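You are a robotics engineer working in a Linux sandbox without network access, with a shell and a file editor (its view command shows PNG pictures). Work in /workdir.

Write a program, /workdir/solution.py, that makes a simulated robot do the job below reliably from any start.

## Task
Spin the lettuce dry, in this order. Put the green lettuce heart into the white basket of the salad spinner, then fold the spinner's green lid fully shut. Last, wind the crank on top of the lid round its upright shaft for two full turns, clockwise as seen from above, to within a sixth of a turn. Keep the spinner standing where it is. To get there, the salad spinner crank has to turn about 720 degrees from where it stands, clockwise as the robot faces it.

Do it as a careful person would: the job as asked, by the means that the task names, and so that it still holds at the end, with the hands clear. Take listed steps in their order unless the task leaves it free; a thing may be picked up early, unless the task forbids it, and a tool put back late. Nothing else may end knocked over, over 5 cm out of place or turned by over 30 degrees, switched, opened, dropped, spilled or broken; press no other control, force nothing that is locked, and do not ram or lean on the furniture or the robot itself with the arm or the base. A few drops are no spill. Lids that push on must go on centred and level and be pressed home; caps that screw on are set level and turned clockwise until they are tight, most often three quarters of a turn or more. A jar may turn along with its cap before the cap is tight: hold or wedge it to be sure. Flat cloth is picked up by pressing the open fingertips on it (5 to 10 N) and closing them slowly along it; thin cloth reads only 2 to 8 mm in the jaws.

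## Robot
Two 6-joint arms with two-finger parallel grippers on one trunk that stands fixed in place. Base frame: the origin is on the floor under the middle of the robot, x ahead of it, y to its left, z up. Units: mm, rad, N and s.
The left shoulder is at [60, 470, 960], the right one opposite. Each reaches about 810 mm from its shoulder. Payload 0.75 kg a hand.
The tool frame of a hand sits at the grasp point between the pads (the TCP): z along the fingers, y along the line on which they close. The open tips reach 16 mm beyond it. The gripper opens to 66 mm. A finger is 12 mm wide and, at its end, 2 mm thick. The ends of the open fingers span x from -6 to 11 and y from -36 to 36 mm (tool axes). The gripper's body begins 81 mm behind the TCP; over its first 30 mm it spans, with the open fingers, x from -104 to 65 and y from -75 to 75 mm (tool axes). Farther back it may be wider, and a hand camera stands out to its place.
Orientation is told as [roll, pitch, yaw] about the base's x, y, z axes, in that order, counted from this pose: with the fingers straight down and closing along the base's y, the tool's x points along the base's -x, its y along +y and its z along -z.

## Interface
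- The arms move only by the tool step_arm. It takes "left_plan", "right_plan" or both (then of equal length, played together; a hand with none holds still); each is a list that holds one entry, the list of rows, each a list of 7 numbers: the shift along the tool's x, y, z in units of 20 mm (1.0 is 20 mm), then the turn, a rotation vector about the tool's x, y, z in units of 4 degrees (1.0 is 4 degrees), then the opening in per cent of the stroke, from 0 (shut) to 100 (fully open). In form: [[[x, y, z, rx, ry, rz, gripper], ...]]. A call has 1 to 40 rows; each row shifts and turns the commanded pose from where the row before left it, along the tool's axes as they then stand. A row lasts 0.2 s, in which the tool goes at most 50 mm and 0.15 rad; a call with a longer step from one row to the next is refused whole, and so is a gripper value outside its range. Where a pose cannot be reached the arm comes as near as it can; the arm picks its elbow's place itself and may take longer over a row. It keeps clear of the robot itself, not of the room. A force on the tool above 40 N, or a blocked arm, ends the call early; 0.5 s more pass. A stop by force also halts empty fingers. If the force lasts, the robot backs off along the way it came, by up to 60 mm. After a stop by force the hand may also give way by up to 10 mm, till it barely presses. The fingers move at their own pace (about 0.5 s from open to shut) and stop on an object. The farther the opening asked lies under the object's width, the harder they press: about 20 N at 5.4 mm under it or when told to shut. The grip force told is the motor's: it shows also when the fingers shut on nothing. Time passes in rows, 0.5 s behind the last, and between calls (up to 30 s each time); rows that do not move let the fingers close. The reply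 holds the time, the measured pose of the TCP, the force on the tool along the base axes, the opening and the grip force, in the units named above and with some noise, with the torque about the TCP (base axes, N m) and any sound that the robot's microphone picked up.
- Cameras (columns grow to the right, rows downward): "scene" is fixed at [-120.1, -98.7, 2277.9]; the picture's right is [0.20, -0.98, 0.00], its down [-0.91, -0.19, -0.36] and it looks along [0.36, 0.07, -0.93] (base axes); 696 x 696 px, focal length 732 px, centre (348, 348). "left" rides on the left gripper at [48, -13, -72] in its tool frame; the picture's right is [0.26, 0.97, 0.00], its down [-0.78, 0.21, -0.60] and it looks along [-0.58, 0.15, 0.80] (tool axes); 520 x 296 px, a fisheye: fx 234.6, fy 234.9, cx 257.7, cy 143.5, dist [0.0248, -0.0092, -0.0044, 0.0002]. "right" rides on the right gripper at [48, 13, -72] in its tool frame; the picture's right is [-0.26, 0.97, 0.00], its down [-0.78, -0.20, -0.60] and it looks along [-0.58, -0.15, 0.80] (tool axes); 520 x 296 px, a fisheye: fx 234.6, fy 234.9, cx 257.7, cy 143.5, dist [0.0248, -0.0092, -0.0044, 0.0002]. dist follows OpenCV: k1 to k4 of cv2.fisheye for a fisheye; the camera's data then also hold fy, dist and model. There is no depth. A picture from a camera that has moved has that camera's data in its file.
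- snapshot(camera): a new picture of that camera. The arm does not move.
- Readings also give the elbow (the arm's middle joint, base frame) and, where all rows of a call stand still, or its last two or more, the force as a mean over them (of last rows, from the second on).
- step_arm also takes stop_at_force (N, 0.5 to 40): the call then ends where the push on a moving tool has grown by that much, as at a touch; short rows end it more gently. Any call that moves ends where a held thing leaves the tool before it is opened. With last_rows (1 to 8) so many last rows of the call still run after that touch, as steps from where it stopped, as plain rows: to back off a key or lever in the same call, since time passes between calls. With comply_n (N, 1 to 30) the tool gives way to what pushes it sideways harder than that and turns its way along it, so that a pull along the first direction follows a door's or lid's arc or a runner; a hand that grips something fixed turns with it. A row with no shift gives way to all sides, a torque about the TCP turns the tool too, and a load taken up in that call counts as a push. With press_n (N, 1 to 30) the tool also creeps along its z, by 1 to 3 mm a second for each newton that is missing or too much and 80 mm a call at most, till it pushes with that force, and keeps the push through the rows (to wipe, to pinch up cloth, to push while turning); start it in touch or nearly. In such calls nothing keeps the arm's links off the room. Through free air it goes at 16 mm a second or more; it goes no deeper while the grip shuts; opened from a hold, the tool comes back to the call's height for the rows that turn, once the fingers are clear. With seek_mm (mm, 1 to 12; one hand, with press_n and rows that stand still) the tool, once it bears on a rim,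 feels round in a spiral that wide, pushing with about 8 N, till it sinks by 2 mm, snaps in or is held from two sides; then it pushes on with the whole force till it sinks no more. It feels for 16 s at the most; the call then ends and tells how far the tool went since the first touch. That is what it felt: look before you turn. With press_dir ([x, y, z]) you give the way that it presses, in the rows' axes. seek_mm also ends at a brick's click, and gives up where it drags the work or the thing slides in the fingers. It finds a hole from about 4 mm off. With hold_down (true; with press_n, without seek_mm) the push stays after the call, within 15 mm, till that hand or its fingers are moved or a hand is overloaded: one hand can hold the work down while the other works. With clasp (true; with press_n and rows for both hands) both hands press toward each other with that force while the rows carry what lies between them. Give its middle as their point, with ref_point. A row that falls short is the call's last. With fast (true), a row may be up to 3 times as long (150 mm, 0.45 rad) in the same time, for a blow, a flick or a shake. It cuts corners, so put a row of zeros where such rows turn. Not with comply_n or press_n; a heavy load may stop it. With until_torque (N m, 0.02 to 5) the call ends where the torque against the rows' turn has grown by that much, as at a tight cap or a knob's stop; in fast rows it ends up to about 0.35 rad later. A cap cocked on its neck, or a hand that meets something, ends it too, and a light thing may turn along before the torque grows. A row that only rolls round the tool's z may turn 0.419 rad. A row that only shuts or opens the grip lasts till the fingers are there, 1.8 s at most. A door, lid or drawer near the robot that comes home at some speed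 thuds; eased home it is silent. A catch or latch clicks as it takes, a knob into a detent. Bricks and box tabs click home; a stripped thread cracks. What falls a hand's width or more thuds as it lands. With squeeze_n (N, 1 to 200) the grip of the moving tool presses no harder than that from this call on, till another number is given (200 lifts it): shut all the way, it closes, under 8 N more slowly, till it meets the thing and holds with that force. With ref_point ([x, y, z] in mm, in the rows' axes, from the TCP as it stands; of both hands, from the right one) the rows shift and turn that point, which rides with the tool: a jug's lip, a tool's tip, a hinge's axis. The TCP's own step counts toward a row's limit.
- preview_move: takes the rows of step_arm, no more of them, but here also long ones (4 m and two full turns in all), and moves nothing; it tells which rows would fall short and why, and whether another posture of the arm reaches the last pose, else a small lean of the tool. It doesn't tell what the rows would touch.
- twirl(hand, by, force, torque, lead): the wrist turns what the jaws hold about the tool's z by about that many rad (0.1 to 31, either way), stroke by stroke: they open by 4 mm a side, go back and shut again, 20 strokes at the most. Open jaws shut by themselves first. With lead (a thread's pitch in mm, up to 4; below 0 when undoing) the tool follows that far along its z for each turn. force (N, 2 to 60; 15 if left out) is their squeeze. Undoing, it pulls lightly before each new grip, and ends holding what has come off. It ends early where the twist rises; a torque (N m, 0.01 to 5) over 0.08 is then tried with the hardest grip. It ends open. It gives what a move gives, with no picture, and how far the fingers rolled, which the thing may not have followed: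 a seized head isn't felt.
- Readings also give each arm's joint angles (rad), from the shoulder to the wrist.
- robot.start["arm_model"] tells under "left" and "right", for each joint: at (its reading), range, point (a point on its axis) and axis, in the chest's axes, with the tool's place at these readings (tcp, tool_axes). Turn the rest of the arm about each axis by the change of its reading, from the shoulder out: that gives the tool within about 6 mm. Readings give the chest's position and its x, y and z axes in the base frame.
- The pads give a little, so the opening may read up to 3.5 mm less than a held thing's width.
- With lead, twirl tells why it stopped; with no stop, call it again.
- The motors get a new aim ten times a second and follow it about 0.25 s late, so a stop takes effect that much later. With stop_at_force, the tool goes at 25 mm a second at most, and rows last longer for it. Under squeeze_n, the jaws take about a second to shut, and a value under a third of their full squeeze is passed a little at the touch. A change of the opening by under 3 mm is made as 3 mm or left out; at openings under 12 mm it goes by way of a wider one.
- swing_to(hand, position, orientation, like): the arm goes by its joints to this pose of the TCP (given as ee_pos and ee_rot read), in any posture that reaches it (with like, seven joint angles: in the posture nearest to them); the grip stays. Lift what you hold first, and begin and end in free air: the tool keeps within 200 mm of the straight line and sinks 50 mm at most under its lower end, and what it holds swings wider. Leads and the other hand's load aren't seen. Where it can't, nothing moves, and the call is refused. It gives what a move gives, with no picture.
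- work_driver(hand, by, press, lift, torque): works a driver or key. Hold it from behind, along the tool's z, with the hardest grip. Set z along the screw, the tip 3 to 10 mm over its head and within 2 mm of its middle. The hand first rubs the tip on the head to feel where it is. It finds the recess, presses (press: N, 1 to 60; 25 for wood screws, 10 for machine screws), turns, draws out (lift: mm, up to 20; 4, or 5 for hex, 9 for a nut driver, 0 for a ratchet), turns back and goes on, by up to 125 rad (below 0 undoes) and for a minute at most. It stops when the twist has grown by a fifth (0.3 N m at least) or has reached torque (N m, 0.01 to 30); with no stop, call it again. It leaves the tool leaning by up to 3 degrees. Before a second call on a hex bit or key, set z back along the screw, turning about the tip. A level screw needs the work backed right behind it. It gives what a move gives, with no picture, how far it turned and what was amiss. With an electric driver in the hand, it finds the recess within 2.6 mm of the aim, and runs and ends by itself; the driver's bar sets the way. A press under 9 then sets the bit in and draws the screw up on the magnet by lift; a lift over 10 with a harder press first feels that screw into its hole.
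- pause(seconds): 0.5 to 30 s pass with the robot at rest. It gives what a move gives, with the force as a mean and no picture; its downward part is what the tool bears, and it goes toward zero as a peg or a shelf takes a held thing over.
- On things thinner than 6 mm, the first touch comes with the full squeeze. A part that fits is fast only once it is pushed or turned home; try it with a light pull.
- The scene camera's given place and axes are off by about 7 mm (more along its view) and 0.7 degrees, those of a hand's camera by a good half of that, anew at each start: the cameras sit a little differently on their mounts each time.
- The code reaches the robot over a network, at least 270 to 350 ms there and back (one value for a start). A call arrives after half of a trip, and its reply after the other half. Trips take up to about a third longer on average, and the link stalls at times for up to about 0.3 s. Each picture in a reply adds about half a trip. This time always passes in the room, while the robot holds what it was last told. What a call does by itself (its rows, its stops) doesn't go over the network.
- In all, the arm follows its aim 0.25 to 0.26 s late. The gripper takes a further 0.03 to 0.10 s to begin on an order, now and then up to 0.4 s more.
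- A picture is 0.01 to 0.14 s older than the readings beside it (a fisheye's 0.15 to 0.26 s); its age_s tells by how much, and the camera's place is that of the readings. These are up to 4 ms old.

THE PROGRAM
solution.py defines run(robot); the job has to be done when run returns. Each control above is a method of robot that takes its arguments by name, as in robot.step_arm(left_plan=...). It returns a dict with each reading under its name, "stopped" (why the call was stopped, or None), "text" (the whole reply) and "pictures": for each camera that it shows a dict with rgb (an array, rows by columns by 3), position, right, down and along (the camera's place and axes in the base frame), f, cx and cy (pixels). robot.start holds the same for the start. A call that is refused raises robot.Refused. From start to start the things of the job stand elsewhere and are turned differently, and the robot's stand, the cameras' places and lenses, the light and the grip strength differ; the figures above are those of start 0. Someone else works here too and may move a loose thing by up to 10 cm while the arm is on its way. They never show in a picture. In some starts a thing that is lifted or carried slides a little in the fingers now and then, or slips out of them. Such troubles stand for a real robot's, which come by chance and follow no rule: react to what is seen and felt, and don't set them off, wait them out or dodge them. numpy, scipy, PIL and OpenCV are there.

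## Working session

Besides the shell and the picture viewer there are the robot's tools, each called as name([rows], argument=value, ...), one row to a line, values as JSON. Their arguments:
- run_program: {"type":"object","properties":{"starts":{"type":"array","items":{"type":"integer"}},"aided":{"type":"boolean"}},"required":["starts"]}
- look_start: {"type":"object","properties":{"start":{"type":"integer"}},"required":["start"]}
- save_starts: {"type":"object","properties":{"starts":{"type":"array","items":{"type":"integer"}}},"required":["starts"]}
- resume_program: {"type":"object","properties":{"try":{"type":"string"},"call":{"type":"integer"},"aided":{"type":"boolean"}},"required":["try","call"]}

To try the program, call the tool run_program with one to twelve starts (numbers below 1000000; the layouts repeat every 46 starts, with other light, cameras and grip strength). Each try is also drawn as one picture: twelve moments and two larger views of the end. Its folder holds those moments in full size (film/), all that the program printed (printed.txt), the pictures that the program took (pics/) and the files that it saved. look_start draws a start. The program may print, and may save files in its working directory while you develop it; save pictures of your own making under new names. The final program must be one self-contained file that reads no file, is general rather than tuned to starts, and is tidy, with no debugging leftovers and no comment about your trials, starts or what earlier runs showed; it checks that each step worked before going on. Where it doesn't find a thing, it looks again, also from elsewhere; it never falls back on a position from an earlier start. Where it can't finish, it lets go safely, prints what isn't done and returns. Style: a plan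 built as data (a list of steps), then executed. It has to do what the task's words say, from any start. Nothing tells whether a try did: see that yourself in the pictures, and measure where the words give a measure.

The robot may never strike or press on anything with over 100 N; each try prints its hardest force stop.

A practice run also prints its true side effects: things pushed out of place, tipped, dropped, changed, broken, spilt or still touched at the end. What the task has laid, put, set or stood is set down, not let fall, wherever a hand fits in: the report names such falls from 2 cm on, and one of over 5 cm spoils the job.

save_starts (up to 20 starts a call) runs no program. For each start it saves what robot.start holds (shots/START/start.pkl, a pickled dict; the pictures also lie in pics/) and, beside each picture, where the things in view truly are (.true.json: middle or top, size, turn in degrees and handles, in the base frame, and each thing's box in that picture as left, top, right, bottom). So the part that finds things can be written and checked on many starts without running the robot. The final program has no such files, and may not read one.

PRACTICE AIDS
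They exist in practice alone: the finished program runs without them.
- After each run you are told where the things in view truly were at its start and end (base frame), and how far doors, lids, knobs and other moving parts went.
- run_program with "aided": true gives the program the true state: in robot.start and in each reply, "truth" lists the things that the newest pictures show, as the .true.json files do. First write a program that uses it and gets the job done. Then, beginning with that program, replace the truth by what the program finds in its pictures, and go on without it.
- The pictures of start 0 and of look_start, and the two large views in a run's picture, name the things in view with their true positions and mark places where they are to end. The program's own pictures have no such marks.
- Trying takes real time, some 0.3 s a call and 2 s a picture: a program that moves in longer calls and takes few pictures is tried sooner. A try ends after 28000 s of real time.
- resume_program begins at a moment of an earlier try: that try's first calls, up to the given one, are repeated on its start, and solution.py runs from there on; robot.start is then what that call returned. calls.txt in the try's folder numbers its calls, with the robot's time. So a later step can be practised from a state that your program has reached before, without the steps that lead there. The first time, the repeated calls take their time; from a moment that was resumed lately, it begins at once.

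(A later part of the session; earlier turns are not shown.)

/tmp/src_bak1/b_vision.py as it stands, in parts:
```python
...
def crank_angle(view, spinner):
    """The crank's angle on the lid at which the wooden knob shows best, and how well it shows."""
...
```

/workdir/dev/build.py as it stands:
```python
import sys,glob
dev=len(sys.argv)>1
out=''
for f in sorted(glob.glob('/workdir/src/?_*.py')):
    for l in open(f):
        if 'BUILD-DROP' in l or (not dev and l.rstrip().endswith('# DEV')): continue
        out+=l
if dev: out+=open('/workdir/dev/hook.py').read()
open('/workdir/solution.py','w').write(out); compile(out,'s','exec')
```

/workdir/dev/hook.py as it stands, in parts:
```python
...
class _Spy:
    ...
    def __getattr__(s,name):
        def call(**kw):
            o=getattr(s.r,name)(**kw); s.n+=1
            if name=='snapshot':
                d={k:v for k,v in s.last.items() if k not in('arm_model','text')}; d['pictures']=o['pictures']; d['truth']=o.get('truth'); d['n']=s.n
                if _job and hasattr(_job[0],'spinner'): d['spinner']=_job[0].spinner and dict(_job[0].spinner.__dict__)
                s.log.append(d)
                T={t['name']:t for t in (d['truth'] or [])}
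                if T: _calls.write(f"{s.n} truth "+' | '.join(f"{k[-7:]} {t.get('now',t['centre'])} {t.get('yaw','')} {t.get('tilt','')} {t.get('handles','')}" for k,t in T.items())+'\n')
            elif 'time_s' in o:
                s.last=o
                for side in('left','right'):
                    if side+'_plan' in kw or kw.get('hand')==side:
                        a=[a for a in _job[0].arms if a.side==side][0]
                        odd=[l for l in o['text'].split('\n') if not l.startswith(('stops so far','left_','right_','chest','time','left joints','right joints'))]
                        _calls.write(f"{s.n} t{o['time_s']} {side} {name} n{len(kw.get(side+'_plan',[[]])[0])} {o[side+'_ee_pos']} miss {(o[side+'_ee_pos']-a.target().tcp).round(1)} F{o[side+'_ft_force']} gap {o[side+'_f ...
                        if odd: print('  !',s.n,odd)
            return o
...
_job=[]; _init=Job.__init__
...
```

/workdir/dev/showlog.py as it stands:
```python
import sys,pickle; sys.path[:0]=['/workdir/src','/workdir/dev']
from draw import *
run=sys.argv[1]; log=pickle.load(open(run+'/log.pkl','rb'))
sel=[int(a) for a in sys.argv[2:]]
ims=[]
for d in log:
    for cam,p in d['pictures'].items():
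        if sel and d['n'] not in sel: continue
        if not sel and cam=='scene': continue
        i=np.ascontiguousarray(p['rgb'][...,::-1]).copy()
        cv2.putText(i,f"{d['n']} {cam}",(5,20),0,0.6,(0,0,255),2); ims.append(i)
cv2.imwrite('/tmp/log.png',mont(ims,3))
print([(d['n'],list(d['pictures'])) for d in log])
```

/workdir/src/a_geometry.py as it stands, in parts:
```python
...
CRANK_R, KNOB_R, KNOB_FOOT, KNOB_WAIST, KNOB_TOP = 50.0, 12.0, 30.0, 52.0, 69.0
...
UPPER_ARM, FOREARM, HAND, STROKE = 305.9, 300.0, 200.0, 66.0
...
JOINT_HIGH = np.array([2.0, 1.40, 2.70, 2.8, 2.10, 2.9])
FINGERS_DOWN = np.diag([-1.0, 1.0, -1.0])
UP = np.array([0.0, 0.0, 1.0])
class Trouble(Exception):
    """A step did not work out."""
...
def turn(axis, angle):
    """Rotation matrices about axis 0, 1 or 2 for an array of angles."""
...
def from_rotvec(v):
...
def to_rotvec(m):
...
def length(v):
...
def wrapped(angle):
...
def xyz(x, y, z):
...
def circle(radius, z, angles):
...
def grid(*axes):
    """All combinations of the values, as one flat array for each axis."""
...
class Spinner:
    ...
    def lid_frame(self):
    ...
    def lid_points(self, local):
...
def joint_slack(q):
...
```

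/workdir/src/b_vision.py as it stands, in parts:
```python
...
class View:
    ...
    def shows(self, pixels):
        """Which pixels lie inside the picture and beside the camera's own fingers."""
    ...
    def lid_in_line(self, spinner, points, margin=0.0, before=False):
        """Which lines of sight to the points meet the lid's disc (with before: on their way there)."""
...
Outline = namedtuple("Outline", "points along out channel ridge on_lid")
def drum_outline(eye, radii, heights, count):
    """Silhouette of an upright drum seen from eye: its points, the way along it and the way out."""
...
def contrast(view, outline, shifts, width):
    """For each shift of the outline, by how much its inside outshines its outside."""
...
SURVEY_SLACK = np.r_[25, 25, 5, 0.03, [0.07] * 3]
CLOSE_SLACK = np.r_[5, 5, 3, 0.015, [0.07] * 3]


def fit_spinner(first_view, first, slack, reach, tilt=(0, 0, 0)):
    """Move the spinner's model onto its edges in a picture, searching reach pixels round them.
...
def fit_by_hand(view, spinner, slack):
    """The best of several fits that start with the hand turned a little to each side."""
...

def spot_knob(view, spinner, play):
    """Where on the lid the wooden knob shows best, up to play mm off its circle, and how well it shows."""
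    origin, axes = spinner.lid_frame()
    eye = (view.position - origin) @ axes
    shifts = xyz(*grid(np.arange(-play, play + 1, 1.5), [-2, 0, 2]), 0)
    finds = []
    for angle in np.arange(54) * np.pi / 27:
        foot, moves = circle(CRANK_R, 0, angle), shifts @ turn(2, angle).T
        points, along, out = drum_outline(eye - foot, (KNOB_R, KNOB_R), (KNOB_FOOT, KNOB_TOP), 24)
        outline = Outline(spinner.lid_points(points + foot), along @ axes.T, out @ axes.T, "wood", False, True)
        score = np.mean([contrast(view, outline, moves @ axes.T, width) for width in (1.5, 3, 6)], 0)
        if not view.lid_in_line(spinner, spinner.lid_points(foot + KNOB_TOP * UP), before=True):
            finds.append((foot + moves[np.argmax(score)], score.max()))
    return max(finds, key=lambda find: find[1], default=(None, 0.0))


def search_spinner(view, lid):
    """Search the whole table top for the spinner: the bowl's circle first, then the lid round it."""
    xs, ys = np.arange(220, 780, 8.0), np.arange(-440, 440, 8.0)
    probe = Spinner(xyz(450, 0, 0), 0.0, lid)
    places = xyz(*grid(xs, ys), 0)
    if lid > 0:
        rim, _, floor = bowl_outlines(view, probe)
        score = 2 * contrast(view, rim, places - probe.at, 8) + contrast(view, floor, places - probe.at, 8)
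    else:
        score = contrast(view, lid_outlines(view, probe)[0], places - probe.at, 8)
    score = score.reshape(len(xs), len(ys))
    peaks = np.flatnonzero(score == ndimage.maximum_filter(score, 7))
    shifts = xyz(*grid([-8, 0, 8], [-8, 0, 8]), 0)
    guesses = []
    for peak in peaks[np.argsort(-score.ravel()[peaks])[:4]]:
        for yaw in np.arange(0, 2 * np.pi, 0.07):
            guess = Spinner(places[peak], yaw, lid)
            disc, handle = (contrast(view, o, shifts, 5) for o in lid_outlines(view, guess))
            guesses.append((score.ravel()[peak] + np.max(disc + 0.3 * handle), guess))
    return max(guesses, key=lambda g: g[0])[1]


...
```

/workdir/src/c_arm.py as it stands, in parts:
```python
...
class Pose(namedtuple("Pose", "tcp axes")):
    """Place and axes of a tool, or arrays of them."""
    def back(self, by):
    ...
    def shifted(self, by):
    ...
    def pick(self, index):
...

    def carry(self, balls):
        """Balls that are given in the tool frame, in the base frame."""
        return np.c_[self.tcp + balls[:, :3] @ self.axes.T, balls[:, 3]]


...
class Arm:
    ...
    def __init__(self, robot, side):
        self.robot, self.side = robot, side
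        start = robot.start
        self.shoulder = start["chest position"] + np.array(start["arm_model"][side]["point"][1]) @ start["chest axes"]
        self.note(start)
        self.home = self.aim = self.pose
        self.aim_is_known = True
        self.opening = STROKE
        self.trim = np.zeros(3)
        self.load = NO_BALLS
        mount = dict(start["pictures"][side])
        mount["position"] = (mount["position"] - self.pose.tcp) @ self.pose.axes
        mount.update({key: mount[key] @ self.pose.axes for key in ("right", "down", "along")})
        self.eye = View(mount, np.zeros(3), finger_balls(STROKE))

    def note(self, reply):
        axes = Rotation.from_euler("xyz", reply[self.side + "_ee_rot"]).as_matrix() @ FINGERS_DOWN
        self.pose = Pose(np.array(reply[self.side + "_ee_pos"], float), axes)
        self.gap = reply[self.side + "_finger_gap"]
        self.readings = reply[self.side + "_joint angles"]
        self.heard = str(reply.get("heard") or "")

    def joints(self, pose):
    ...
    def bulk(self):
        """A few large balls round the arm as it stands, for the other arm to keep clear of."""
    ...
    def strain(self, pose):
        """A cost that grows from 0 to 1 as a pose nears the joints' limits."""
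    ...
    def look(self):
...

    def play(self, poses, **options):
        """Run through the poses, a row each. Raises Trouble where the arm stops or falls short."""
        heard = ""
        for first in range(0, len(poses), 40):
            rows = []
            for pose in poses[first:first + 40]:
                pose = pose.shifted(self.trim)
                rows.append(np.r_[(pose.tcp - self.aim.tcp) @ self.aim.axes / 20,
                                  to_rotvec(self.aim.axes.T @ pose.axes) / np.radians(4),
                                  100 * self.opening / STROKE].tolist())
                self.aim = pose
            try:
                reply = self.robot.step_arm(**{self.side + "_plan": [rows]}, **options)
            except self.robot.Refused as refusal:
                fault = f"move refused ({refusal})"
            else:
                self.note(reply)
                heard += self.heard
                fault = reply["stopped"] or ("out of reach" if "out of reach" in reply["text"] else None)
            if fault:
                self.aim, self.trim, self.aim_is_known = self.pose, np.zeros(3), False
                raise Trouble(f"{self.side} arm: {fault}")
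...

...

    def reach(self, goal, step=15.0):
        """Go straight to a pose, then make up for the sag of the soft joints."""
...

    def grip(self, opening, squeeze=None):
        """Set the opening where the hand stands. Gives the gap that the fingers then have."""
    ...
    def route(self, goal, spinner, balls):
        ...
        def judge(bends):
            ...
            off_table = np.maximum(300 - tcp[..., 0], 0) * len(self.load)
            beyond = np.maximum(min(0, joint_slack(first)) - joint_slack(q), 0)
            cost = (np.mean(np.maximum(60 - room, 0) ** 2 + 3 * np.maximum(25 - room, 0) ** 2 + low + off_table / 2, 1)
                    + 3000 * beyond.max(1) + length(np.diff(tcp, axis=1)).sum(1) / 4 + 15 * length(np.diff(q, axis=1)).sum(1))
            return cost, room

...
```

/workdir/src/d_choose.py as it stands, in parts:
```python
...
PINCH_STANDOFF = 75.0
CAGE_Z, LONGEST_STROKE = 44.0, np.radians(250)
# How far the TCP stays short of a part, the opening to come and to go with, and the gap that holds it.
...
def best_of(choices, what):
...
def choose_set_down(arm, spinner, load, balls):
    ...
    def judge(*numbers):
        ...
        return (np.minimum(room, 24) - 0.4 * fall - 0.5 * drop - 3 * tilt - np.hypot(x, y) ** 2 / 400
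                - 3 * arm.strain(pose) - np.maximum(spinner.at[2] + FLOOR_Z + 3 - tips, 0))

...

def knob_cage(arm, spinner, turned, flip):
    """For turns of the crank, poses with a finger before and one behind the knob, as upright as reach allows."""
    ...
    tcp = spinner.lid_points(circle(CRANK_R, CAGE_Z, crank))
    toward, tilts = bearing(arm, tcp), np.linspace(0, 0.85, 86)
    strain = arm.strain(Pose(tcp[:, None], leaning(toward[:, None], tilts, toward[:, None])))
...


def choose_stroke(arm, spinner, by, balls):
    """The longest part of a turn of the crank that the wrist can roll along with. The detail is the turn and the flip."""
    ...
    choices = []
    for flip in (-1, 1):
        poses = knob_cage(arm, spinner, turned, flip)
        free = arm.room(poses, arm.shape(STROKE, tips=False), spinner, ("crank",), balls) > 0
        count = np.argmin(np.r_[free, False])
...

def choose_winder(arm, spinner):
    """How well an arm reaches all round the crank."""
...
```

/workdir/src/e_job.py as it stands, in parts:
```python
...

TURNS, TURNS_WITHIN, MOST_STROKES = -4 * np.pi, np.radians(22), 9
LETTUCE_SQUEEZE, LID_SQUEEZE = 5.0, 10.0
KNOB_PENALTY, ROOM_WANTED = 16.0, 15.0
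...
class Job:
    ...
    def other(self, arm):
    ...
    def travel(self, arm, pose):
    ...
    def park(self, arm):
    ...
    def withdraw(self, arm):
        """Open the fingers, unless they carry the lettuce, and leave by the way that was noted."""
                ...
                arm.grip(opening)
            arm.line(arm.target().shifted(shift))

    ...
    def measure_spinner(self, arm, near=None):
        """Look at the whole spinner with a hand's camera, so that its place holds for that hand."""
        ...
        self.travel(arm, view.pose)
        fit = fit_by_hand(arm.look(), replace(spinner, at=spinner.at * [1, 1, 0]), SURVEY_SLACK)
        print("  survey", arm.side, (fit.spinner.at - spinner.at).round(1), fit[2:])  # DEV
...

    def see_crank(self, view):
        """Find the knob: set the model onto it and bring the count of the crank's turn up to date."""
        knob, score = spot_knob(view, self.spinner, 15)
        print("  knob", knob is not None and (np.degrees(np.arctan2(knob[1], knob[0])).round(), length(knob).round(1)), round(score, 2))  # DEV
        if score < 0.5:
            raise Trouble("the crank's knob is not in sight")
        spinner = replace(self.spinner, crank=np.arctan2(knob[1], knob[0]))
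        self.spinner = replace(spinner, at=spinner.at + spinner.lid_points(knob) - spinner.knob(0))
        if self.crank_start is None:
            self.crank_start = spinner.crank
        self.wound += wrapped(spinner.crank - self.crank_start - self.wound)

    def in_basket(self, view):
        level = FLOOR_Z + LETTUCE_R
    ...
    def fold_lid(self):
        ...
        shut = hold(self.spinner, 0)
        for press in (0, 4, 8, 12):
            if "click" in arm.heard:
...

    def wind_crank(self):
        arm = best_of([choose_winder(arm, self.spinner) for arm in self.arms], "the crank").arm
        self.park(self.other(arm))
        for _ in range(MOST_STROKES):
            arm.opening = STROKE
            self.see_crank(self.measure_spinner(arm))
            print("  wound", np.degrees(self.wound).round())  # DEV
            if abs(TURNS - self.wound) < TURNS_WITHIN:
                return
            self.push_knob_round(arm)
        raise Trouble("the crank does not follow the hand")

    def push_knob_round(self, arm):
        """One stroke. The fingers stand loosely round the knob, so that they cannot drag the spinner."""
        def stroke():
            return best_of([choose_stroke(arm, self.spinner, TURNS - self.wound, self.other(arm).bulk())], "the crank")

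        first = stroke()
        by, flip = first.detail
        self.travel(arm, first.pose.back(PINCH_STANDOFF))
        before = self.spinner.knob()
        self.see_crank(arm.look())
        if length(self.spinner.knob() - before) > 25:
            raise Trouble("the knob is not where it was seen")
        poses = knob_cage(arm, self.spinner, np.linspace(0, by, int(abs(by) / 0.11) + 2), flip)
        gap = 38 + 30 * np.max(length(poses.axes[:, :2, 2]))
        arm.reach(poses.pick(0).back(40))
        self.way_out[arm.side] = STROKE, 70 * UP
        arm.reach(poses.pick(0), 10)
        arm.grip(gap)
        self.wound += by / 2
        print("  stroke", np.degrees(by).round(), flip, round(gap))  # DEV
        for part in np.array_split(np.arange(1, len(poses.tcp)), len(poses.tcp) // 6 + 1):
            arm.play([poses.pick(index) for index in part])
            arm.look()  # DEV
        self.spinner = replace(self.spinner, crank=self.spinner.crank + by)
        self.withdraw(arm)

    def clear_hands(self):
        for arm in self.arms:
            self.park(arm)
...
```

```bash
cd /workdir && cat > dev/ed.py <<'E'
V,A,C,J,G=['/workdir/src/'+n for n in('b_vision.py','c_arm.py','d_choose.py','e_job.py','a_geometry.py')]
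def sub(f,a,b,n=1):
    s=open(f).read(); assert a in s,(f,a); open(f,'w').write(s.replace(a,b,n))
def cut(f,start,end,new):
    s=open(f).read(); i=s.index(start); j=s.index(end,i) if end else len(s); open(f,'w').write(s[:i]+new+s[j:])
E
python3 - <<'E'
import sys; sys.path.insert(0,'dev')
from ed import *
cut(V,"def spot_knob(","def search_spinner",'''def crank_angle(view, spinner):
    """The crank's angle on the lid at which the wooden knob shows best, and how well it shows."""
    origin, axes = spinner.lid_frame()
    eye = (view.position - origin) @ axes
    shifts = xyz(*grid(np.arange(-9, 10, 1.5), [-2, 0, 2]), 0)
    finds = []
    for angle in np.arange(54) * np.pi / 27:
        foot, moves = circle(CRANK_R, 0, angle), shifts @ turn(2, angle).T
        if view.lid_in_line(spinner, spinner.lid_points(foot + KNOB_TOP * UP), before=True):
            continue
        points, along, out = drum_outline(eye - foot, (KNOB_R - 2, KNOB_R), (KNOB_FOOT, KNOB_TOP), 24)
        outline = Outline(spinner.lid_points(points + foot), along @ axes.T, out @ axes.T, "wood", False, True)
        score = np.mean([contrast(view, outline, moves @ axes.T, width) for width in (1.5, 3, 6)], 0)
        x, y, _ = foot + moves[np.argmax(score)]
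        finds.append((np.arctan2(y, x), score.max()))
    return max(finds, key=lambda find: find[1], default=(0.0, 0.0))


''')
sub(V,"CLOSE_SLACK = np.r_[5, 5, 3, 0.015, [0.07] * 3]","CLOSE_SLACK = np.r_[5, 5, 3, 0.015, [0.07] * 3]\nSHUT_SLACK = np.r_[20, 20, 6, 0.1, 0.05, 0.05, 0.02]")

cut(A,"    def play(self, poses","    def reach(self",'''    def send(self, poses, options):
        """One call with a row for each pose. Gives why it fell short, or None."""
        rows = []
        for pose in poses:
            pose = pose.shifted(self.trim)
            rows.append(np.r_[(pose.tcp - self.aim.tcp) @ self.aim.axes / 20,
                              to_rotvec(self.aim.axes.T @ pose.axes) / np.radians(4),
                              100 * self.opening / STROKE].tolist())
            self.aim = pose
        try:
            reply = self.robot.step_arm(**{self.side + "_plan": [rows]}, **options)
        except self.robot.Refused as refusal:
            return f"move refused ({refusal})"
        self.note(reply)
        self.heard += str(reply.get("heard") or "")
        return reply["stopped"] or ("out of reach" if "out of reach" in reply["text"] else None)

    def play(self, poses, **options):
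        """Run through the poses, a row each. Raises Trouble where the arm stops or falls short.

        The friction of a stretched arm alone can read as 40 N: from such a stop it goes on, more slowly.
        """
        self.heard, stops = "", 0
        while poses:
            fault = self.send(poses[:40], options)
            if not fault:
                poses = poses[40:]
                continue
            self.aim, self.trim, self.aim_is_known = self.pose, np.zeros(3), False
            stops += 1
            if "force" not in fault or stops > 4 or self.joints(self.pose)[2] > STRETCHED:
                raise Trouble(f"{self.side} arm: {fault}")
            nearest = np.argmin([self.pose.apart(pose) for pose in poses[:40]])
            marks = [self.pose] + poses[nearest:]
            poses = [pose for start, goal in zip(marks, marks[1:]) for pose in start.toward(goal, 12)]

    def target(self):
        return self.aim.shifted(-self.trim)

    def line(self, goal, step=15.0):
        self.play(self.target().toward(goal, step))

''')
sub(A,'''        self.heard = str(reply.get("heard") or "")
''','')
sub(A,'''        self.opening = STROKE
        self.trim''','''        self.opening = STROKE
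        self.heard = ""
        self.trim''')
sub(A,'''    def carry(self, balls):''','''    def apart(self, other):
        """How far it is to another pose, a turn counting as the way of a point 100 mm off."""
        return length(other.tcp - self.tcp) + 100 * length(to_rotvec(self.axes.T @ other.axes))

    def toward(self, goal, step):
        """Poses on the straight way to a goal, at most step mm apart."""
        spin = to_rotvec(self.axes.T @ goal.axes)
        count = int(max(length(goal.tcp - self.tcp) / step, length(spin) / 0.08)) + 1
        return [Pose(self.tcp + (goal.tcp - self.tcp) * s, self.axes @ from_rotvec(spin * s))
                for s in np.arange(1, count + 1) / count]

    def carry(self, balls):''')
sub(G,"FINGERS_DOWN = np.diag","STRETCHED = 0.9\nFINGERS_DOWN = np.diag")
sub(A,'''            beyond = np.maximum(min(0, joint_slack(first)) - joint_slack(q), 0)
            cost = (np.mean(np.maximum(60 - room, 0) ** 2 + 3 * np.maximum(25 - room, 0) ** 2 + low + off_table / 2, 1)
''','''            beyond = np.maximum(min(0, joint_slack(first)) - joint_slack(q), 0)
            stretch = 1000 * np.maximum(STRETCHED - q[..., 2], 0) ** 2
            cost = (np.mean(np.maximum(60 - room, 0) ** 2 + 3 * np.maximum(25 - room, 0) ** 2 + low + off_table / 2 + stretch, 1)
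''')
sub(C,"- 3 * arm.strain(pose) - np.maximum(spinner.at[2]","- 6 * np.maximum(arm.strain(pose), arm.strain(pose.shifted(way))) - np.maximum(spinner.at[2]")
cut(C,"def knob_cage(","    toward, tilts =",'''def knob_cage(arm, spinner, turned, flip, lead=0.0):
    """For turns of the crank, poses with a finger before and one behind the knob, as upright as reach allows."""
    crank = spinner.crank + turned
    tcp = spinner.lid_points(circle(CRANK_R, CAGE_Z, crank) + circle(lead, 0, crank + np.pi / 2))
''')
sub(C,"        poses = knob_cage(arm, spinner, turned, flip)\n","        poses = knob_cage(arm, spinner, turned, flip, np.sign(by) * np.minimum(np.arange(50), 18))\n")
sub(C,"CAGE_Z, LONGEST_STROKE = 44.0,","CAGE_Z, LONGEST_STROKE = 46.0,")

cut(J,"    def see_crank(self, view):","    def in_basket",'''    def see_crank(self, view):
        """Find the knob, and bring the count of the crank's turn up to date."""
        angle, score = crank_angle(view, self.spinner)
        if score < 0.5:
            raise Trouble("the crank's knob is not in sight")
        self.spinner = replace(self.spinner, crank=angle)
        if self.crank_start is None:
            self.crank_start = angle
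        self.wound += wrapped(angle - self.crank_start - self.wound)
        print("  wound", np.degrees(self.wound).round(), round(score, 2))  # DEV

''')
sub(J,"fit = fit_by_hand(arm.look(), replace(spinner, at=spinner.at * [1, 1, 0]), SURVEY_SLACK)","fit = fit_by_hand(arm.look(), replace(spinner, at=spinner.at * [1, 1, 0]), SURVEY_SLACK if spinner.lid else SHUT_SLACK)")
sub(J,"            arm.line(arm.target().shifted(shift))","            arm.reach(arm.target().shifted(shift))")
sub(J,"for press in (0, 4, 8, 12):","for press in range(0, 25, 4):")
cut(J,"    def wind_crank(self):","    def clear_hands",'''    def wind_crank(self):
        arm = best_of([choose_winder(arm, self.spinner) for arm in self.arms], "the crank").arm
        self.park(self.other(arm))
        arm.opening = STROKE
        self.see_crank(self.measure_spinner(arm))
        for _ in range(MOST_LOOKS):
            if abs(TURNS - self.wound) < TURNS_WITHIN:
                return
            stroke = best_of([choose_stroke(arm, self.spinner, TURNS - self.wound, self.other(arm).bulk())], "the crank")
            above = stroke.pose.back(PINCH_STANDOFF)
            if arm.pose.apart(above) > 55:
                self.travel(arm, above)
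            else:
                self.push_knob_round(arm, *stroke.detail)
            fit = fit_by_hand(arm.look(), self.spinner, SHUT_SLACK)
            print("  over", (fit.spinner.at - self.spinner.at).round(1), fit[2:])  # DEV
            if fit.lid_share < 0.45 or fit.count < 20:
                raise Trouble("the spinner is not where it was seen")
            self.spinner = fit.spinner
            self.see_crank(fit.view)
        raise Trouble("the crank does not follow the hand")

    def push_knob_round(self, arm, by, flip):
        """One stroke. The fingers stand loosely round the knob, so that they cannot drag the spinner."""
        turned = np.linspace(0, by, int(abs(by) / 0.11) + 2)
        poses, start = knob_cage(arm, self.spinner, turned, flip), self.spinner.at
        gap = 34 + 34 * np.max(length(poses.axes[:, :2, 2]))
        lead = np.sign(by) * (gap / 2 - KNOB_R + TRAIL)
        arm.reach(poses.pick(0).back(40))
        self.way_out[arm.side] = STROKE, -PINCH_STANDOFF * poses.axes[0, :, 2]
        arm.reach(poses.pick(0), 10)
        arm.grip(gap)
        self.wound += by / 2
        print("  stroke", np.degrees(by).round(), flip, round(gap))  # DEV
        for part in np.array_split(turned[1:], len(turned) // 9 + 1):
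            poses = knob_cage(arm, self.spinner, part, flip, lead)
            arm.play([poses.pick(index) for index in range(len(part))])
            self.way_out[arm.side] = STROKE, -PINCH_STANDOFF * poses.axes[-1, :, 2]
            fit = fit_spinner(arm.look(), self.spinner, CLOSE_SLACK, 22)
            print("    in", (fit.spinner.at - start).round(1), fit[2:])  # DEV
            if fit.lid_share > 0.5:
                self.spinner = fit.spinner
            if length(self.spinner.at - start) > 18:
                break
        self.withdraw(arm)

''')
sub(J,"TURNS, TURNS_WITHIN, MOST_STROKES = -4 * np.pi, np.radians(22), 9\n","TURNS, TURNS_WITHIN, MOST_LOOKS = -4 * np.pi, np.radians(22), 24\nTRAIL = 10.0\n")
sub('dev/hook.py',"""                if T: _calls.write(""","""                cam=list(o['pictures'])[0]
                if cam!='scene' and 'salad spinner crank' in T and 'salad spinner' in T and T['salad spinner lid']['now']<5:
                    a=[a for a in _job[0].arms if a.side==cam][0]; k=T['salad spinner crank']; ang=np.radians(T['salad spinner']['yaw']+k['now'])
                    print('      lag',np.degrees(wrapped(2*(ang-np.arctan2(a.pose.axes[1,0],a.pose.axes[0,0])))/2).round(),'crank',k['now'],'h',(a.pose.tcp[2]-874-_job[0].spinner.at[2]).round(),T['salad spinner']['centre'],T['salad spinner']['yaw'])
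                if T: _calls.write(""")
E
python3 dev/build.py dev
```

```text
(no output)
```

run_program(starts=[2,3,8,4], aided=true)

```text
start 2: the program ran to its end; ended at 219 s after 113 calls; force stops 0; side effects: none; picture: runs/009_start2/film.png
truly, at the start (base frame, mm): lettuce heart middle [404.0, -415.0, 766.0]; salad spinner middle [402.0, -94.0, 806.0], turned -26.0 degrees; salad spinner lid middle [456.0, 17.0, 1001.0], turned to 95.0 degrees (shut 0.0, open 95.0); salad spinner crank middle [509.0, 38.0, 996.0], turned to 0.0 degrees (shut 0.0, open 360.0)
truly, at the end (base frame, mm): salad spinner middle [404.0, -101.0, 806.0], turned -21.0 degrees; salad spinner lid middle [401.0, -110.0, 870.0], turned to -0.0 degrees (shut 0.0, open 95.0); salad spinner crank middle [431.0, -132.0, 912.0], turned to -736.5 degrees (shut 0.0, open 360.0)
truly, parts that move: salad spinner lid turns from 0 (shut) to 95 (open) degrees: 95 at the start, -0 to 95 on the way, -0 at the end; salad spinner crank turns from 0 (shut) to 360 (open) degrees: 0 at the start, -736.5 to 0.1 on the way, -736.5 at the end; salad spinner basket turns from 0 (shut) to 360 (open) degrees: 0.1 at the start, -2209.4 to 0.4 on the way, -2209.4 at the end
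.0, 56)
      lag -0.0 crank -198.5 h 42.0 [404.0, -102.0, 806.0] -21.0
    in [-5.7  1.4  0.7] (0.6666666666666666, 0.0, 24)
      lag -1.0 crank -249.0 h 42.0 [404.0, -102.0, 806.0] -21.0
    in [-4.5  4.2  1. ] (0.9183673469387755, 0.0, 45)
      lag 0.0 crank -249.1 h 119.0 [404.0, -102.0, 806.0] -21.0
  over [ 0.5 -1.3  1.4] (0.9113924050632911, 0.0, 72)
  wound -251.0 1.26
      lag 1.0 crank -249.1 h 120.0 [404.0, -102.0, 806.0] -21.0
  over [ 2.6 -9.8  1.4] (1.0, 0.0, 38)
  wound -249.0 1.41
  stroke -209.0 -1 34
      lag -15.0 crank -318.0 h 48.0 [404.0, -101.0, 806.0] -21.0
    in [-2.9 -1.7 -4.3] (0.7575757575757576, 0.0, 25)
      lag -22.0 crank -379.8 h 39.0 [404.0, -101.0, 806.0] -21.0
    in [-2.4  2.7 -6.2] (0.8, 0.0, 40)
      lag -13.0 crank -420.4 h 43.0 [404.0, -101.0, 806.0] -21.0
    in [-3.5  3.3 -7.1] (0.9090909090909091, 0.0, 30)
      lag -2.0 crank -459.5 h 44.0 [404.0, -101.0, 806.0] -21.0
    in [-3.   3.3 -6.5] (0.7073170731707317, 0.0, 29)
      lag -3.0 crank -459.6 h 119.0 [404.0, -101.0, 806.0] -21.0
  over [ 1.5 -5.2  0.9] (0.9322033898305084, 0.0, 55)
  wound -466.0 1.4
      lag 6.0 crank -459.6 h 124.0 [404.0, -101.0, 806.0] -21.0
  over [-4.1  5.9 -0.7] (0.9607843137254902, 0.0, 49)
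  wound -462.0 1.42
  stroke -179.0 1 34
      lag 2.0 crank -507.1 h 39.0 [404.0, -101.0, 806.0] -21.0
    in [0.9 3.1 1.1] (0.9508196721311475, 0.0, 58)
      lag -1.0 crank -553.5 h 39.0 [404.0, -101.0, 806.0] -21.0
    in [1.  4.4 2.8] (0.7027027027027027, 0.0, 26)
      lag -0.0 crank -595.3 h 38.0 [404.0, -101.0, 806.0] -21.0
    in [2.9 6.7 4. ] (1.0, 0.0, 39)
      lag -0.0 crank -638.5 h 37.0 [404.0, -101.0, 806.0] -21.0
    in [3.1 7.4 3.6] (0.7380952380952381, 0.0, 31)
      lag 0.0 crank -638.7 h 119.0 [404.0, -101.0, 806.0] -21.0
  over [-0.5 -1.7  2.8] (0.8974358974358975, 0.0, 70)
  wound -642.0 1.26
      lag 3.0 crank -638.7 h 119.0 [404.0, -101.0, 806.0] -21.0
  over [ 2.5 -9.9 -0.2] (1.0, 0.0, 40)
  wound -636.0 1.37
  stroke -84.0 -1 34
      lag -16.0 crank -692.6 h 44.0 [404.0, -101.0, 806.0] -21.0
    in [-2.7 -0.5 -2.9] (0.6206896551724138, 0.0, 18)
      lag -18.0 crank -736.0 h 44.0 [404.0, -101.0, 806.0] -21.0
    in [-2.8  3.3 -5.4] (0.8269230769230769, 0.0, 43)
      lag -17.0 crank -736.5 h 123.0 [404.0, -101.0, 806.0] -21.0
  over [ 0.6 -3.6  0.9] (0.9365079365079365, 0.0, 59)
  wound -732.0 1.53
STEP take the hands clear
Done: the lettuce is in the basket, the lid is shut and the crank has made two turns.

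start 3: the program ran to its end; ended at 56 s after 27 calls; force stops 0; side effects: none; picture: runs/009_start3/film.png
truly, at the start (base frame, mm): lettuce heart middle [721.0, -149.0, 766.0]; salad spinner middle [477.0, -5.0, 806.0], turned 56.0 degrees; salad spinner lid middle [375.0, 64.0, 1001.0], turned to 95.0 degrees (shut 0.0, open 95.0); salad spinner crank middle [362.0, 119.0, 996.0], turned to 0.0 degrees (shut 0.0, open 360.0)
truly, at the end (base frame, mm): lettuce heart middle [721.0, -149.0, 766.0]; salad spinner middle [477.0, -5.0, 806.0], turned 56.0 degrees; salad spinner lid middle [375.0, 64.0, 1001.0], turned to 95.0 degrees (shut 0.0, open 95.0); salad spinner crank middle [362.0, 119.0, 996.0], turned to 0.0 degrees (shut 0.0, open 360.0); salad spinner basket middle [484.0, -10.0, 774.0], turned to 0.1 degrees (shut 0.0, open 360.0); lemon middle [904.0, -96.0, 779.0]
truly, parts that move: salad spinner lid turns from 0 (shut) to 95 (open) degrees: 95 at the start, 95 to 95 on the way, 95 at the end; salad spinner crank turns from 0 (shut) to 360 (open) degrees: 0 at the start, 0 to 0 on the way, 0 at the end; salad spinner basket turns from 0 (shut) to 360 (open) degrees: 0.1 at the start, 0.1 to 0.1 on the way, 0.1 at the end
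STEP find the spinner
STEP find the lettuce
STEP share out the work between the hands
  room 18 right right
  survey right [-5.5  6.6  5. ] (0.7864077669902912, 0.963963963963964, 188)
STEP pick up the lettuce
pick up the lettuce: the lettuce is not where it was seen
STEP find the spinner
STEP find the lettuce
STEP share out the work between the hands
  room 19 right right
  survey right [-4.5  6.2  2.7] (0.8490566037735849, 0.8803418803418803, 193)
STEP pick up the lettuce
pick up the lettuce: the lettuce is not where it was seen
STEP find the spinner
STEP find the lettuce
STEP share out the work between the hands
  room 19 right right
  survey right [-4.3  6.7  2.9] (0.8679245283018868, 0.8632478632478633, 193)
STEP pick up the lettuce
pick up the lettuce: the lettuce is not where it was seen
STEP find the spinner
STEP find the lettuce
STEP share out the work between the hands
  room 18 right right
  survey right [-3.9  6.5  2.8] (0.8301886792452831, 0.8547008547008547, 188)
STEP pick up the lettuce
pick up the lettuce: the lettuce is not where it was seen
Not done: pick up the lettuce; pass the lettuce to the hand that fits into the basket; set the lettuce down in the basket; fold the lid shut; wind the crank two turns clockwise; take the hands clear

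start 8: the program ran to its end; ended at 278 s after 137 calls; force stops 0; side effects: none; picture: runs/009_start8/film.png
truly, at the start (base frame, mm): lettuce heart middle [454.0, -265.0, 766.0]; salad spinner middle [346.0, -2.0, 806.0], turned 174.0 degrees; salad spinner lid middle [333.0, -125.0, 1001.0], turned to 95.0 degrees (shut 0.0, open 95.0); salad spinner crank middle [291.0, -163.0, 996.0], turned to 0.0 degrees (shut 0.0, open 360.0)
truly, at the end (base frame, mm): salad spinner middle [343.0, -1.0, 806.0], turned 179.0 degrees; salad spinner lid middle [343.0, 9.0, 870.0], turned to -0.0 degrees (shut 0.0, open 95.0); salad spinner crank middle [305.0, 6.0, 912.0], turned to -717.4 degrees (shut 0.0, open 360.0)
truly, parts that move: salad spinner lid turns from 0 (shut) to 95 (open) degrees: 95 at the start, -0 to 95 on the way, -0 at the end; salad spinner crank turns from 0 (shut) to 360 (open) degrees: 0 at the start, -717.4 to 0.2 on the way, -717.4 at the end; salad spinner basket turns from 0 (shut) to 360 (open) degrees: 0.1 at the start, -2152.3 to 0.6 on the way, -2152.3 at the end
.7  2.1] (0.7, 0.0, 35)
      lag 2.0 crank -179.6 h 128.0 [343.0, 0.0, 806.0] 179.0
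  over [  4.7 -10.8   3.2] (0.7704918032786885, 0.0, 47)
  wound -174.0 1.53
      lag -10.0 crank -179.6 h 118.0 [343.0, 0.0, 806.0] 179.0
  over [-15.1   2.6  -3.7] (0.9692307692307692, 0.0, 63)
  wound -183.0 1.48
  stroke -224.0 -1 41
      lag -13.0 crank -239.3 h 45.0 [343.0, 0.0, 806.0] 179.0
    in [-1.5  2.1 -2.9] (0.8333333333333334, 0.0, 25)
      lag -10.0 crank -279.9 h 41.0 [343.0, 0.0, 806.0] 179.0
    in [-2.2  3.4 -3.6] (0.8888888888888888, 0.0, 24)
      lag -10.0 crank -324.0 h 36.0 [343.0, 0.0, 806.0] 179.0
    in [-2.1  4.9 -3. ] (0.6551724137931034, 0.0, 19)
      lag -8.0 crank -365.8 h 37.0 [343.0, 0.0, 806.0] 179.0
    in [ 1.3  4.8 -3.3] (0.6296296296296297, 0.0, 17)
      lag 3.0 crank -399.9 h 38.0 [343.0, 0.0, 806.0] 179.0
    in [ 4.   4.2 -2.6] (0.7352941176470589, 0.0, 25)
      lag 2.0 crank -400.2 h 119.0 [343.0, 0.0, 806.0] 179.0
  over [ 3.8 -4.9  0.5] (0.8181818181818182, 0.0, 54)
  wound -407.0 1.36
      lag 3.0 crank -400.2 h 119.0 [343.0, 0.0, 806.0] 179.0
  over [-10.    6.4   2.6] (0.8194444444444444, 0.0, 59)
  wound -405.0 1.19
  stroke -184.0 1 40
      lag 2.0 crank -446.0 h 54.0 [343.0, 0.0, 806.0] 179.0
    in [4.1 4.6 1.5] (0.9722222222222222, 0.0, 35)
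      lag -1.0 crank -497.2 h 54.0 [343.0, 0.0, 806.0] 179.0
    in [ 7.7  4.8 -0.1] (0.7380952380952381, 0.0, 31)
      lag -2.0 crank -540.6 h 55.0 [343.0, 0.0, 806.0] 179.0
    in [12.2  2.5  1.1] (0.8823529411764706, 0.0, 45)
      lag 5.0 crank -575.6 h 50.0 [343.0, 0.0, 806.0] 179.0
    in [12.3 -3.2  1.5] (0.7142857142857143, 0.0, 25)
      lag 6.0 crank -575.8 h 138.0 [343.0, 0.0, 806.0] 179.0
  over [ 2.6 -6.   3. ] (0.7222222222222222, 0.0, 39)
  wound -576.0 1.54
      lag -4.0 crank -575.8 h 116.0 [343.0, 0.0, 806.0] 179.0
  over [-17.3  -2.6  -1.7] (1.0, 0.0, 36)
  wound -565.0 1.37
  stroke -155.0 -1 42
      lag -13.0 crank -630.2 h 36.0 [343.0, -1.0, 806.0] 179.0
    in [-1.4  1.  -1. ] (0.5, 0.0, 15)
      lag -5.0 crank -671.4 h 29.0 [343.0, -1.0, 806.0] 179.0
    in [ 6.   5.7 -5.1] (0.75, 0.0, 24)
      lag -1.0 crank -717.4 h 25.0 [343.0, -1.0, 806.0] 179.0
    in [ 7.7  6.2 -5. ] (0.6666666666666666, 0.0, 16)
      lag -1.0 crank -717.4 h 127.0 [343.0, -1.0, 806.0] 179.0
  over [ 2.9 -1.   3.1] (0.8536585365853658, 0.0, 35)
  wound -729.0 1.29
STEP take the hands clear
Done: the lettuce is in the basket, the lid is shut and the crank has made two turns.

start 4: the program ran to its end; ended at 271 s after 136 calls; force stops 0; side effects: none; picture: runs/009_start4/film.png
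truly, at the start (base frame, mm): lettuce heart middle [404.0, -215.0, 766.0]; salad spinner middle [450.0, 59.0, 806.0], turned 100.0 degrees; salad spinner lid middle [329.0, 38.0, 1001.0], turned to 95.0 degrees (shut 0.0, open 95.0); salad spinner crank middle [281.0, 68.0, 996.0], turned to 0.0 degrees (shut 0.0, open 360.0)
truly, at the end (base frame, mm): lettuce heart middle [435.0, 83.0, 774.0]; salad spinner middle [436.0, 72.0, 806.0], turned 85.0 degrees; salad spinner lid middle [446.0, 71.0, 870.0], turned to -0.0 degrees (shut 0.0, open 95.0); salad spinner crank middle [435.0, 108.0, 912.0], turned to -700.3 degrees (shut 0.0, open 360.0)
truly, parts that move: salad spinner lid turns from 0 (shut) to 95 (open) degrees: 95 at the start, -0 to 95 on the way, -0 at the end; salad spinner crank turns from 0 (shut) to 360 (open) degrees: 0 at the start, -700.3 to 0 on the way, -700.3 at the end; salad spinner basket turns from 0 (shut) to 360 (open) degrees: 0.1 at the start, -2100.8 to 0.1 on the way, -2100.8 at the end
nk -182.7 h 33.0 [435.0, 69.0, 806.0] 87.0
    in [ 0.7 -0.4  0.5] (0.4, 0.0, 12)
      lag -8.0 crank -229.2 h 26.0 [435.0, 69.0, 806.0] 87.0
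    in [ 4.2 -0.6 -4.8] (0.8148148148148148, 0.0, 22)
      lag 4.0 crank -267.9 h 31.0 [435.0, 69.0, 806.0] 87.0
    in [ 2.1 -0.8 -4.7] (0.8214285714285714, 0.0, 23)
      lag 4.0 crank -268.1 h 122.0 [435.0, 69.0, 806.0] 87.0
  over [-9.3 -2.5  0.4] (0.8837209302325582, 0.0, 38)
  wound -298.0 1.27
      lag 8.0 crank -268.1 h 114.0 [435.0, 69.0, 806.0] 87.0
  over [16.5  5.  -0.9] (0.675, 0.0, 54)
  wound -289.0 1.15
  stroke -209.0 1 41
      lag -6.0 crank -328.9 h 39.0 [435.0, 69.0, 806.0] 87.0
    in [-1.7 -3.6  2.1] (0.8823529411764706, 0.0, 30)
      lag -11.0 crank -388.7 h 40.0 [435.0, 69.0, 806.0] 87.0
    in [-3.9 -5.  -0.6] (0.5573770491803278, 0.0, 34)
      lag -10.0 crank -436.8 h 41.0 [435.0, 69.0, 806.0] 87.0
    in [-6.7 -4.6 -0.8] (0.9722222222222222, 0.0, 35)
      lag -7.0 crank -482.8 h 39.0 [435.0, 69.0, 806.0] 87.0
    in [-7.4 -1.8 -1.8] (0.39622641509433965, 0.0, 21)
      lag -7.0 crank -482.8 h 130.0 [435.0, 69.0, 806.0] 87.0
  over [-2.5  1.8  1.6] (0.6833333333333333, 0.0, 41)
  wound -500.0 1.67
      lag -4.0 crank -482.8 h 112.0 [435.0, 69.0, 806.0] 87.0
  over [ 5.  -3.9  2.1] (0.5625, 0.0, 36)
  wound -498.0 0.9
  stroke -181.0 -1 42
      lag -4.0 crank -530.3 h 34.0 [435.0, 69.0, 806.0] 87.0
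    in [-0.4 -0.7  1.7] (0.4, 0.0, 14)
      lag 3.0 crank -566.4 h 28.0 [435.0, 69.0, 806.0] 87.0
    in [ 0.5  1.1 -2.9] (0.75, 0.0, 24)
      lag 5.0 crank -608.4 h 31.0 [435.0, 69.0, 806.0] 87.0
    in [-2.3  1.  -2.2] (1.0, 0.0, 24)
      lag 10.0 crank -648.2 h 31.0 [435.0, 69.0, 806.0] 87.0
    in [-4.3  2.1 -1.3] (0.7586206896551724, 0.0, 22)
      lag 8.0 crank -649.5 h 116.0 [435.0, 69.0, 806.0] 87.0
  over [-6.2  1.7  0.6] (0.926829268292683, 0.0, 38)
  wound -681.0 1.21
      lag 10.0 crank -649.5 h 118.0 [435.0, 69.0, 806.0] 87.0
  over [14.   1.3 -1.5] (0.6575342465753424, 0.0, 48)
  wound -671.0 1.08
  stroke -49.0 1 34
      lag -1.0 crank -675.2 h 32.0 [435.0, 69.0, 806.0] 87.0
    in [ 0.7 -1.1 -1.3] (0.8235294117647058, 0.0, 28)
      lag -3.0 crank -700.1 h 39.0 [436.0, 72.0, 806.0] 85.0
    in [-0.4  0.1  0.2] (0.8, 0.0, 32)
      lag -4.0 crank -700.3 h 124.0 [436.0, 72.0, 806.0] 85.0
  over [-8.7 -3.4  6.4] (0.7096774193548387, 0.0, 44)
  wound -734.0 1.01
STEP take the hands clear
Done: the lettuce is in the basket, the lid is shut and the crank has made two turns.
```

```bash
cd /workdir; cat >> dev/hook.py <<'E'
_print=print; _dev=open('dev.txt','w')
def print(*a):
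    _print(*a,file=_dev,flush=True)
    if not str(a[0]).startswith((' ','STEP')): _print(*a)
E
for s in 8 4; do echo == $s; grep -v "lag\|    in" runs/009_start$s/printed.txt | head -34 | cut -c1-200; done;  grep -v truth runs/009_start3/moves.txt | head -4; python3 dev/showlog.py runs/009_start3 1 4 6 ; cp /tmp/log.png /tmp/a.png; python3 dev/showlog.py runs/009_start4 `seq 1 64`
```

```text
== 8
STEP find the spinner
STEP find the lettuce
STEP share out the work between the hands
  survey left [-27.4   3.5   0.5] (0.8505747126436781, 0.8145161290322581, 175)
  room 8 right left
  survey right [18.1 -4.1 -0.3] (0.7924528301886793, 0.8, 100)
STEP pick up the lettuce
  lettuce [ 454. -265.  768.] -168.0 [79. 44.] True 11
  lettuce [ 453. -263.  768.] -167.0 [77. 45.] True 3
STEP pass the lettuce to the hand that fits into the basket
  held [ 26.8 -18.8  -3.9]
  held [-2.3  1.1  1.7]
STEP set the lettuce down in the basket
  close left [ 5.5 -5.6  0.8] (0.0, 0.7804878048780488, 32)
STEP fold the lid shut
  lid left handle 23
  survey left [-14.5   0.8   0.2] (0.8962264150943396, 0.8108108108108109, 185)
  close left [ 2.8 -2.1  8.7] (0.578125, 0.8220338983050848, 134)
  ! 58 ['heard: click']
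  shut click 16 [ 2.6  2.8 -7.3] 6.2
STEP wind the crank two turns clockwise
  survey left [5.  1.3 0.7] (0.9191919191919192, 0.0, 91)
  wound 0.0 1.47
  over [-2.3 -3.3 -4.1] (0.8787878787878788, 0.0, 58)
  wound -0.0 1.21
  stroke -230.0 1 40
  over [  4.7 -10.8   3.2] (0.7704918032786885, 0.0, 47)
  wound -174.0 1.53
  over [-15.1   2.6  -3.7] (0.9692307692307692, 0.0, 63)
  wound -183.0 1.48
  stroke -224.0 -1 41
  over [ 3.8 -4.9  0.5] (0.8181818181818182, 0.0, 54)
  wound -407.0 1.36
  over [-10.    6.4   2.6] (0.8194444444444444, 0.0, 59)
== 4
STEP find the spinner
STEP find the lettuce
STEP share out the work between the hands
  survey left [  8.9 -18.7  -1.5] (0.6601941747572816, 0.6597938144329897, 132)
  room 8 right left
  survey right [-6.4 -3.6  4.2] (0.8761904761904762, 0.6956521739130435, 140)
STEP pick up the lettuce
  lettuce [ 400. -221.  768.] -162.0 [79. 46.] True 25
  lettuce [ 398. -221.  768.] -160.0 [79. 45.] True 2
  lettuce [ 399. -221.  768.] -160.0 [79. 46.] True 1
STEP pass the lettuce to the hand that fits into the basket
  held [11.  -2.  13.6]
  held [2.4 0.8 0.4]
STEP set the lettuce down in the basket
  close left [-5.6 -1.9 -6.7] (0.45, 0.926829268292683, 47)
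STEP fold the lid shut
  lid left crank 17
  survey left [ 4.5  5.8 -1.6] (0.89, 0.78, 128)
  close left [9.8 0.2 0.6] (0.8648648648648649, 0.15, 67)
  wound 0.0 1.0
  ! 57 ['heard: click', 'stopped in row 23 (left hand): the held thing left the tool; the commanded pose is now the measured one']
fold the lid shut: left arm: stopped in row 23 (left hand): the held thing left the tool; the commanded pose is now the measured one
STEP find the spinner
STEP find the lettuce
STEP share out the work between the hands
STEP pick up the lettuce
STEP pass the lettuce to the hand that fits into the basket
STEP set the lettuce down in the basket
STEP fold the lid shut
STEP wind the crank two turns clockwise
  survey left [  3.4 -16.5   0.6] (0.6736842105263158, 0.0, 64)
  wound -38.0 1.39
  over [-3.9  1.2 -1.6] (0.6, 0.0, 36)
  wound -45.0 1.26
3 t5.3 right step_arm n13 [307.2, -137.0, 1141.2] miss [-1.2 -3.8 -3.8] F[-7.9, -10.9, -9.3] gap 65.9 []
5 t10.2 right step_arm n15 [629.1, -207.1, 830.0] miss [-3.4 -0.6 -3. ] F[-18.3, -6.4, 4.9] gap 65.9 []
7 t15.0 right step_arm n17 [303.4, -468.7, 1150.3] miss [ 2.8  1.  -8. ] F[1.7, 0.5, -9.4] gap 65.9 []
10 t20.3 right step_arm n12 [312.4, -149.7, 1136.0] miss [-1.7 -3.3 -3.1] F[-10.8, -9.5, -8.2] gap 65.9 []
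[(1, ['scene']), (2, ['scene']), (4, ['right']), (6, ['right']), (8, ['scene']), (9, ['scene']), (11, ['right']), (13, ['right']), (15, ['scene']), (16, ['scene']), (18, ['right']), (20, ['right']), (22, ['scene']), (23, ['scene']), (25, ['right']), (27, ['right'])]
[(1, ['scene']), (2, ['scene']), (4, ['left']), (7, ['right']), (9, ['right']), (11, ['right']), (14, ['right']), (24, ['left']), (26, ['left']), (39, ['left']), (47, ['left']), (49, ['left']), (51, ['left']), (63, ['scene']), (65, ['left']), (67, ['left']), (73, ['left']), (75, ['left']), (77, ['left']), (79, ['left']), (81, ['left']), (85, ['left']), (87, ['left']), (93, ['left']), (95, ['left']), (97, ['left']), (99, ['left']), (103, ['left']), (105, ['left']), (111, ['left']), (113, ['left']), (115, ['left']), (117, ['left']), (121, ['left']), (123, ['left']), (129, ['left']), (131, ['left']), (135, ['left'])]
```

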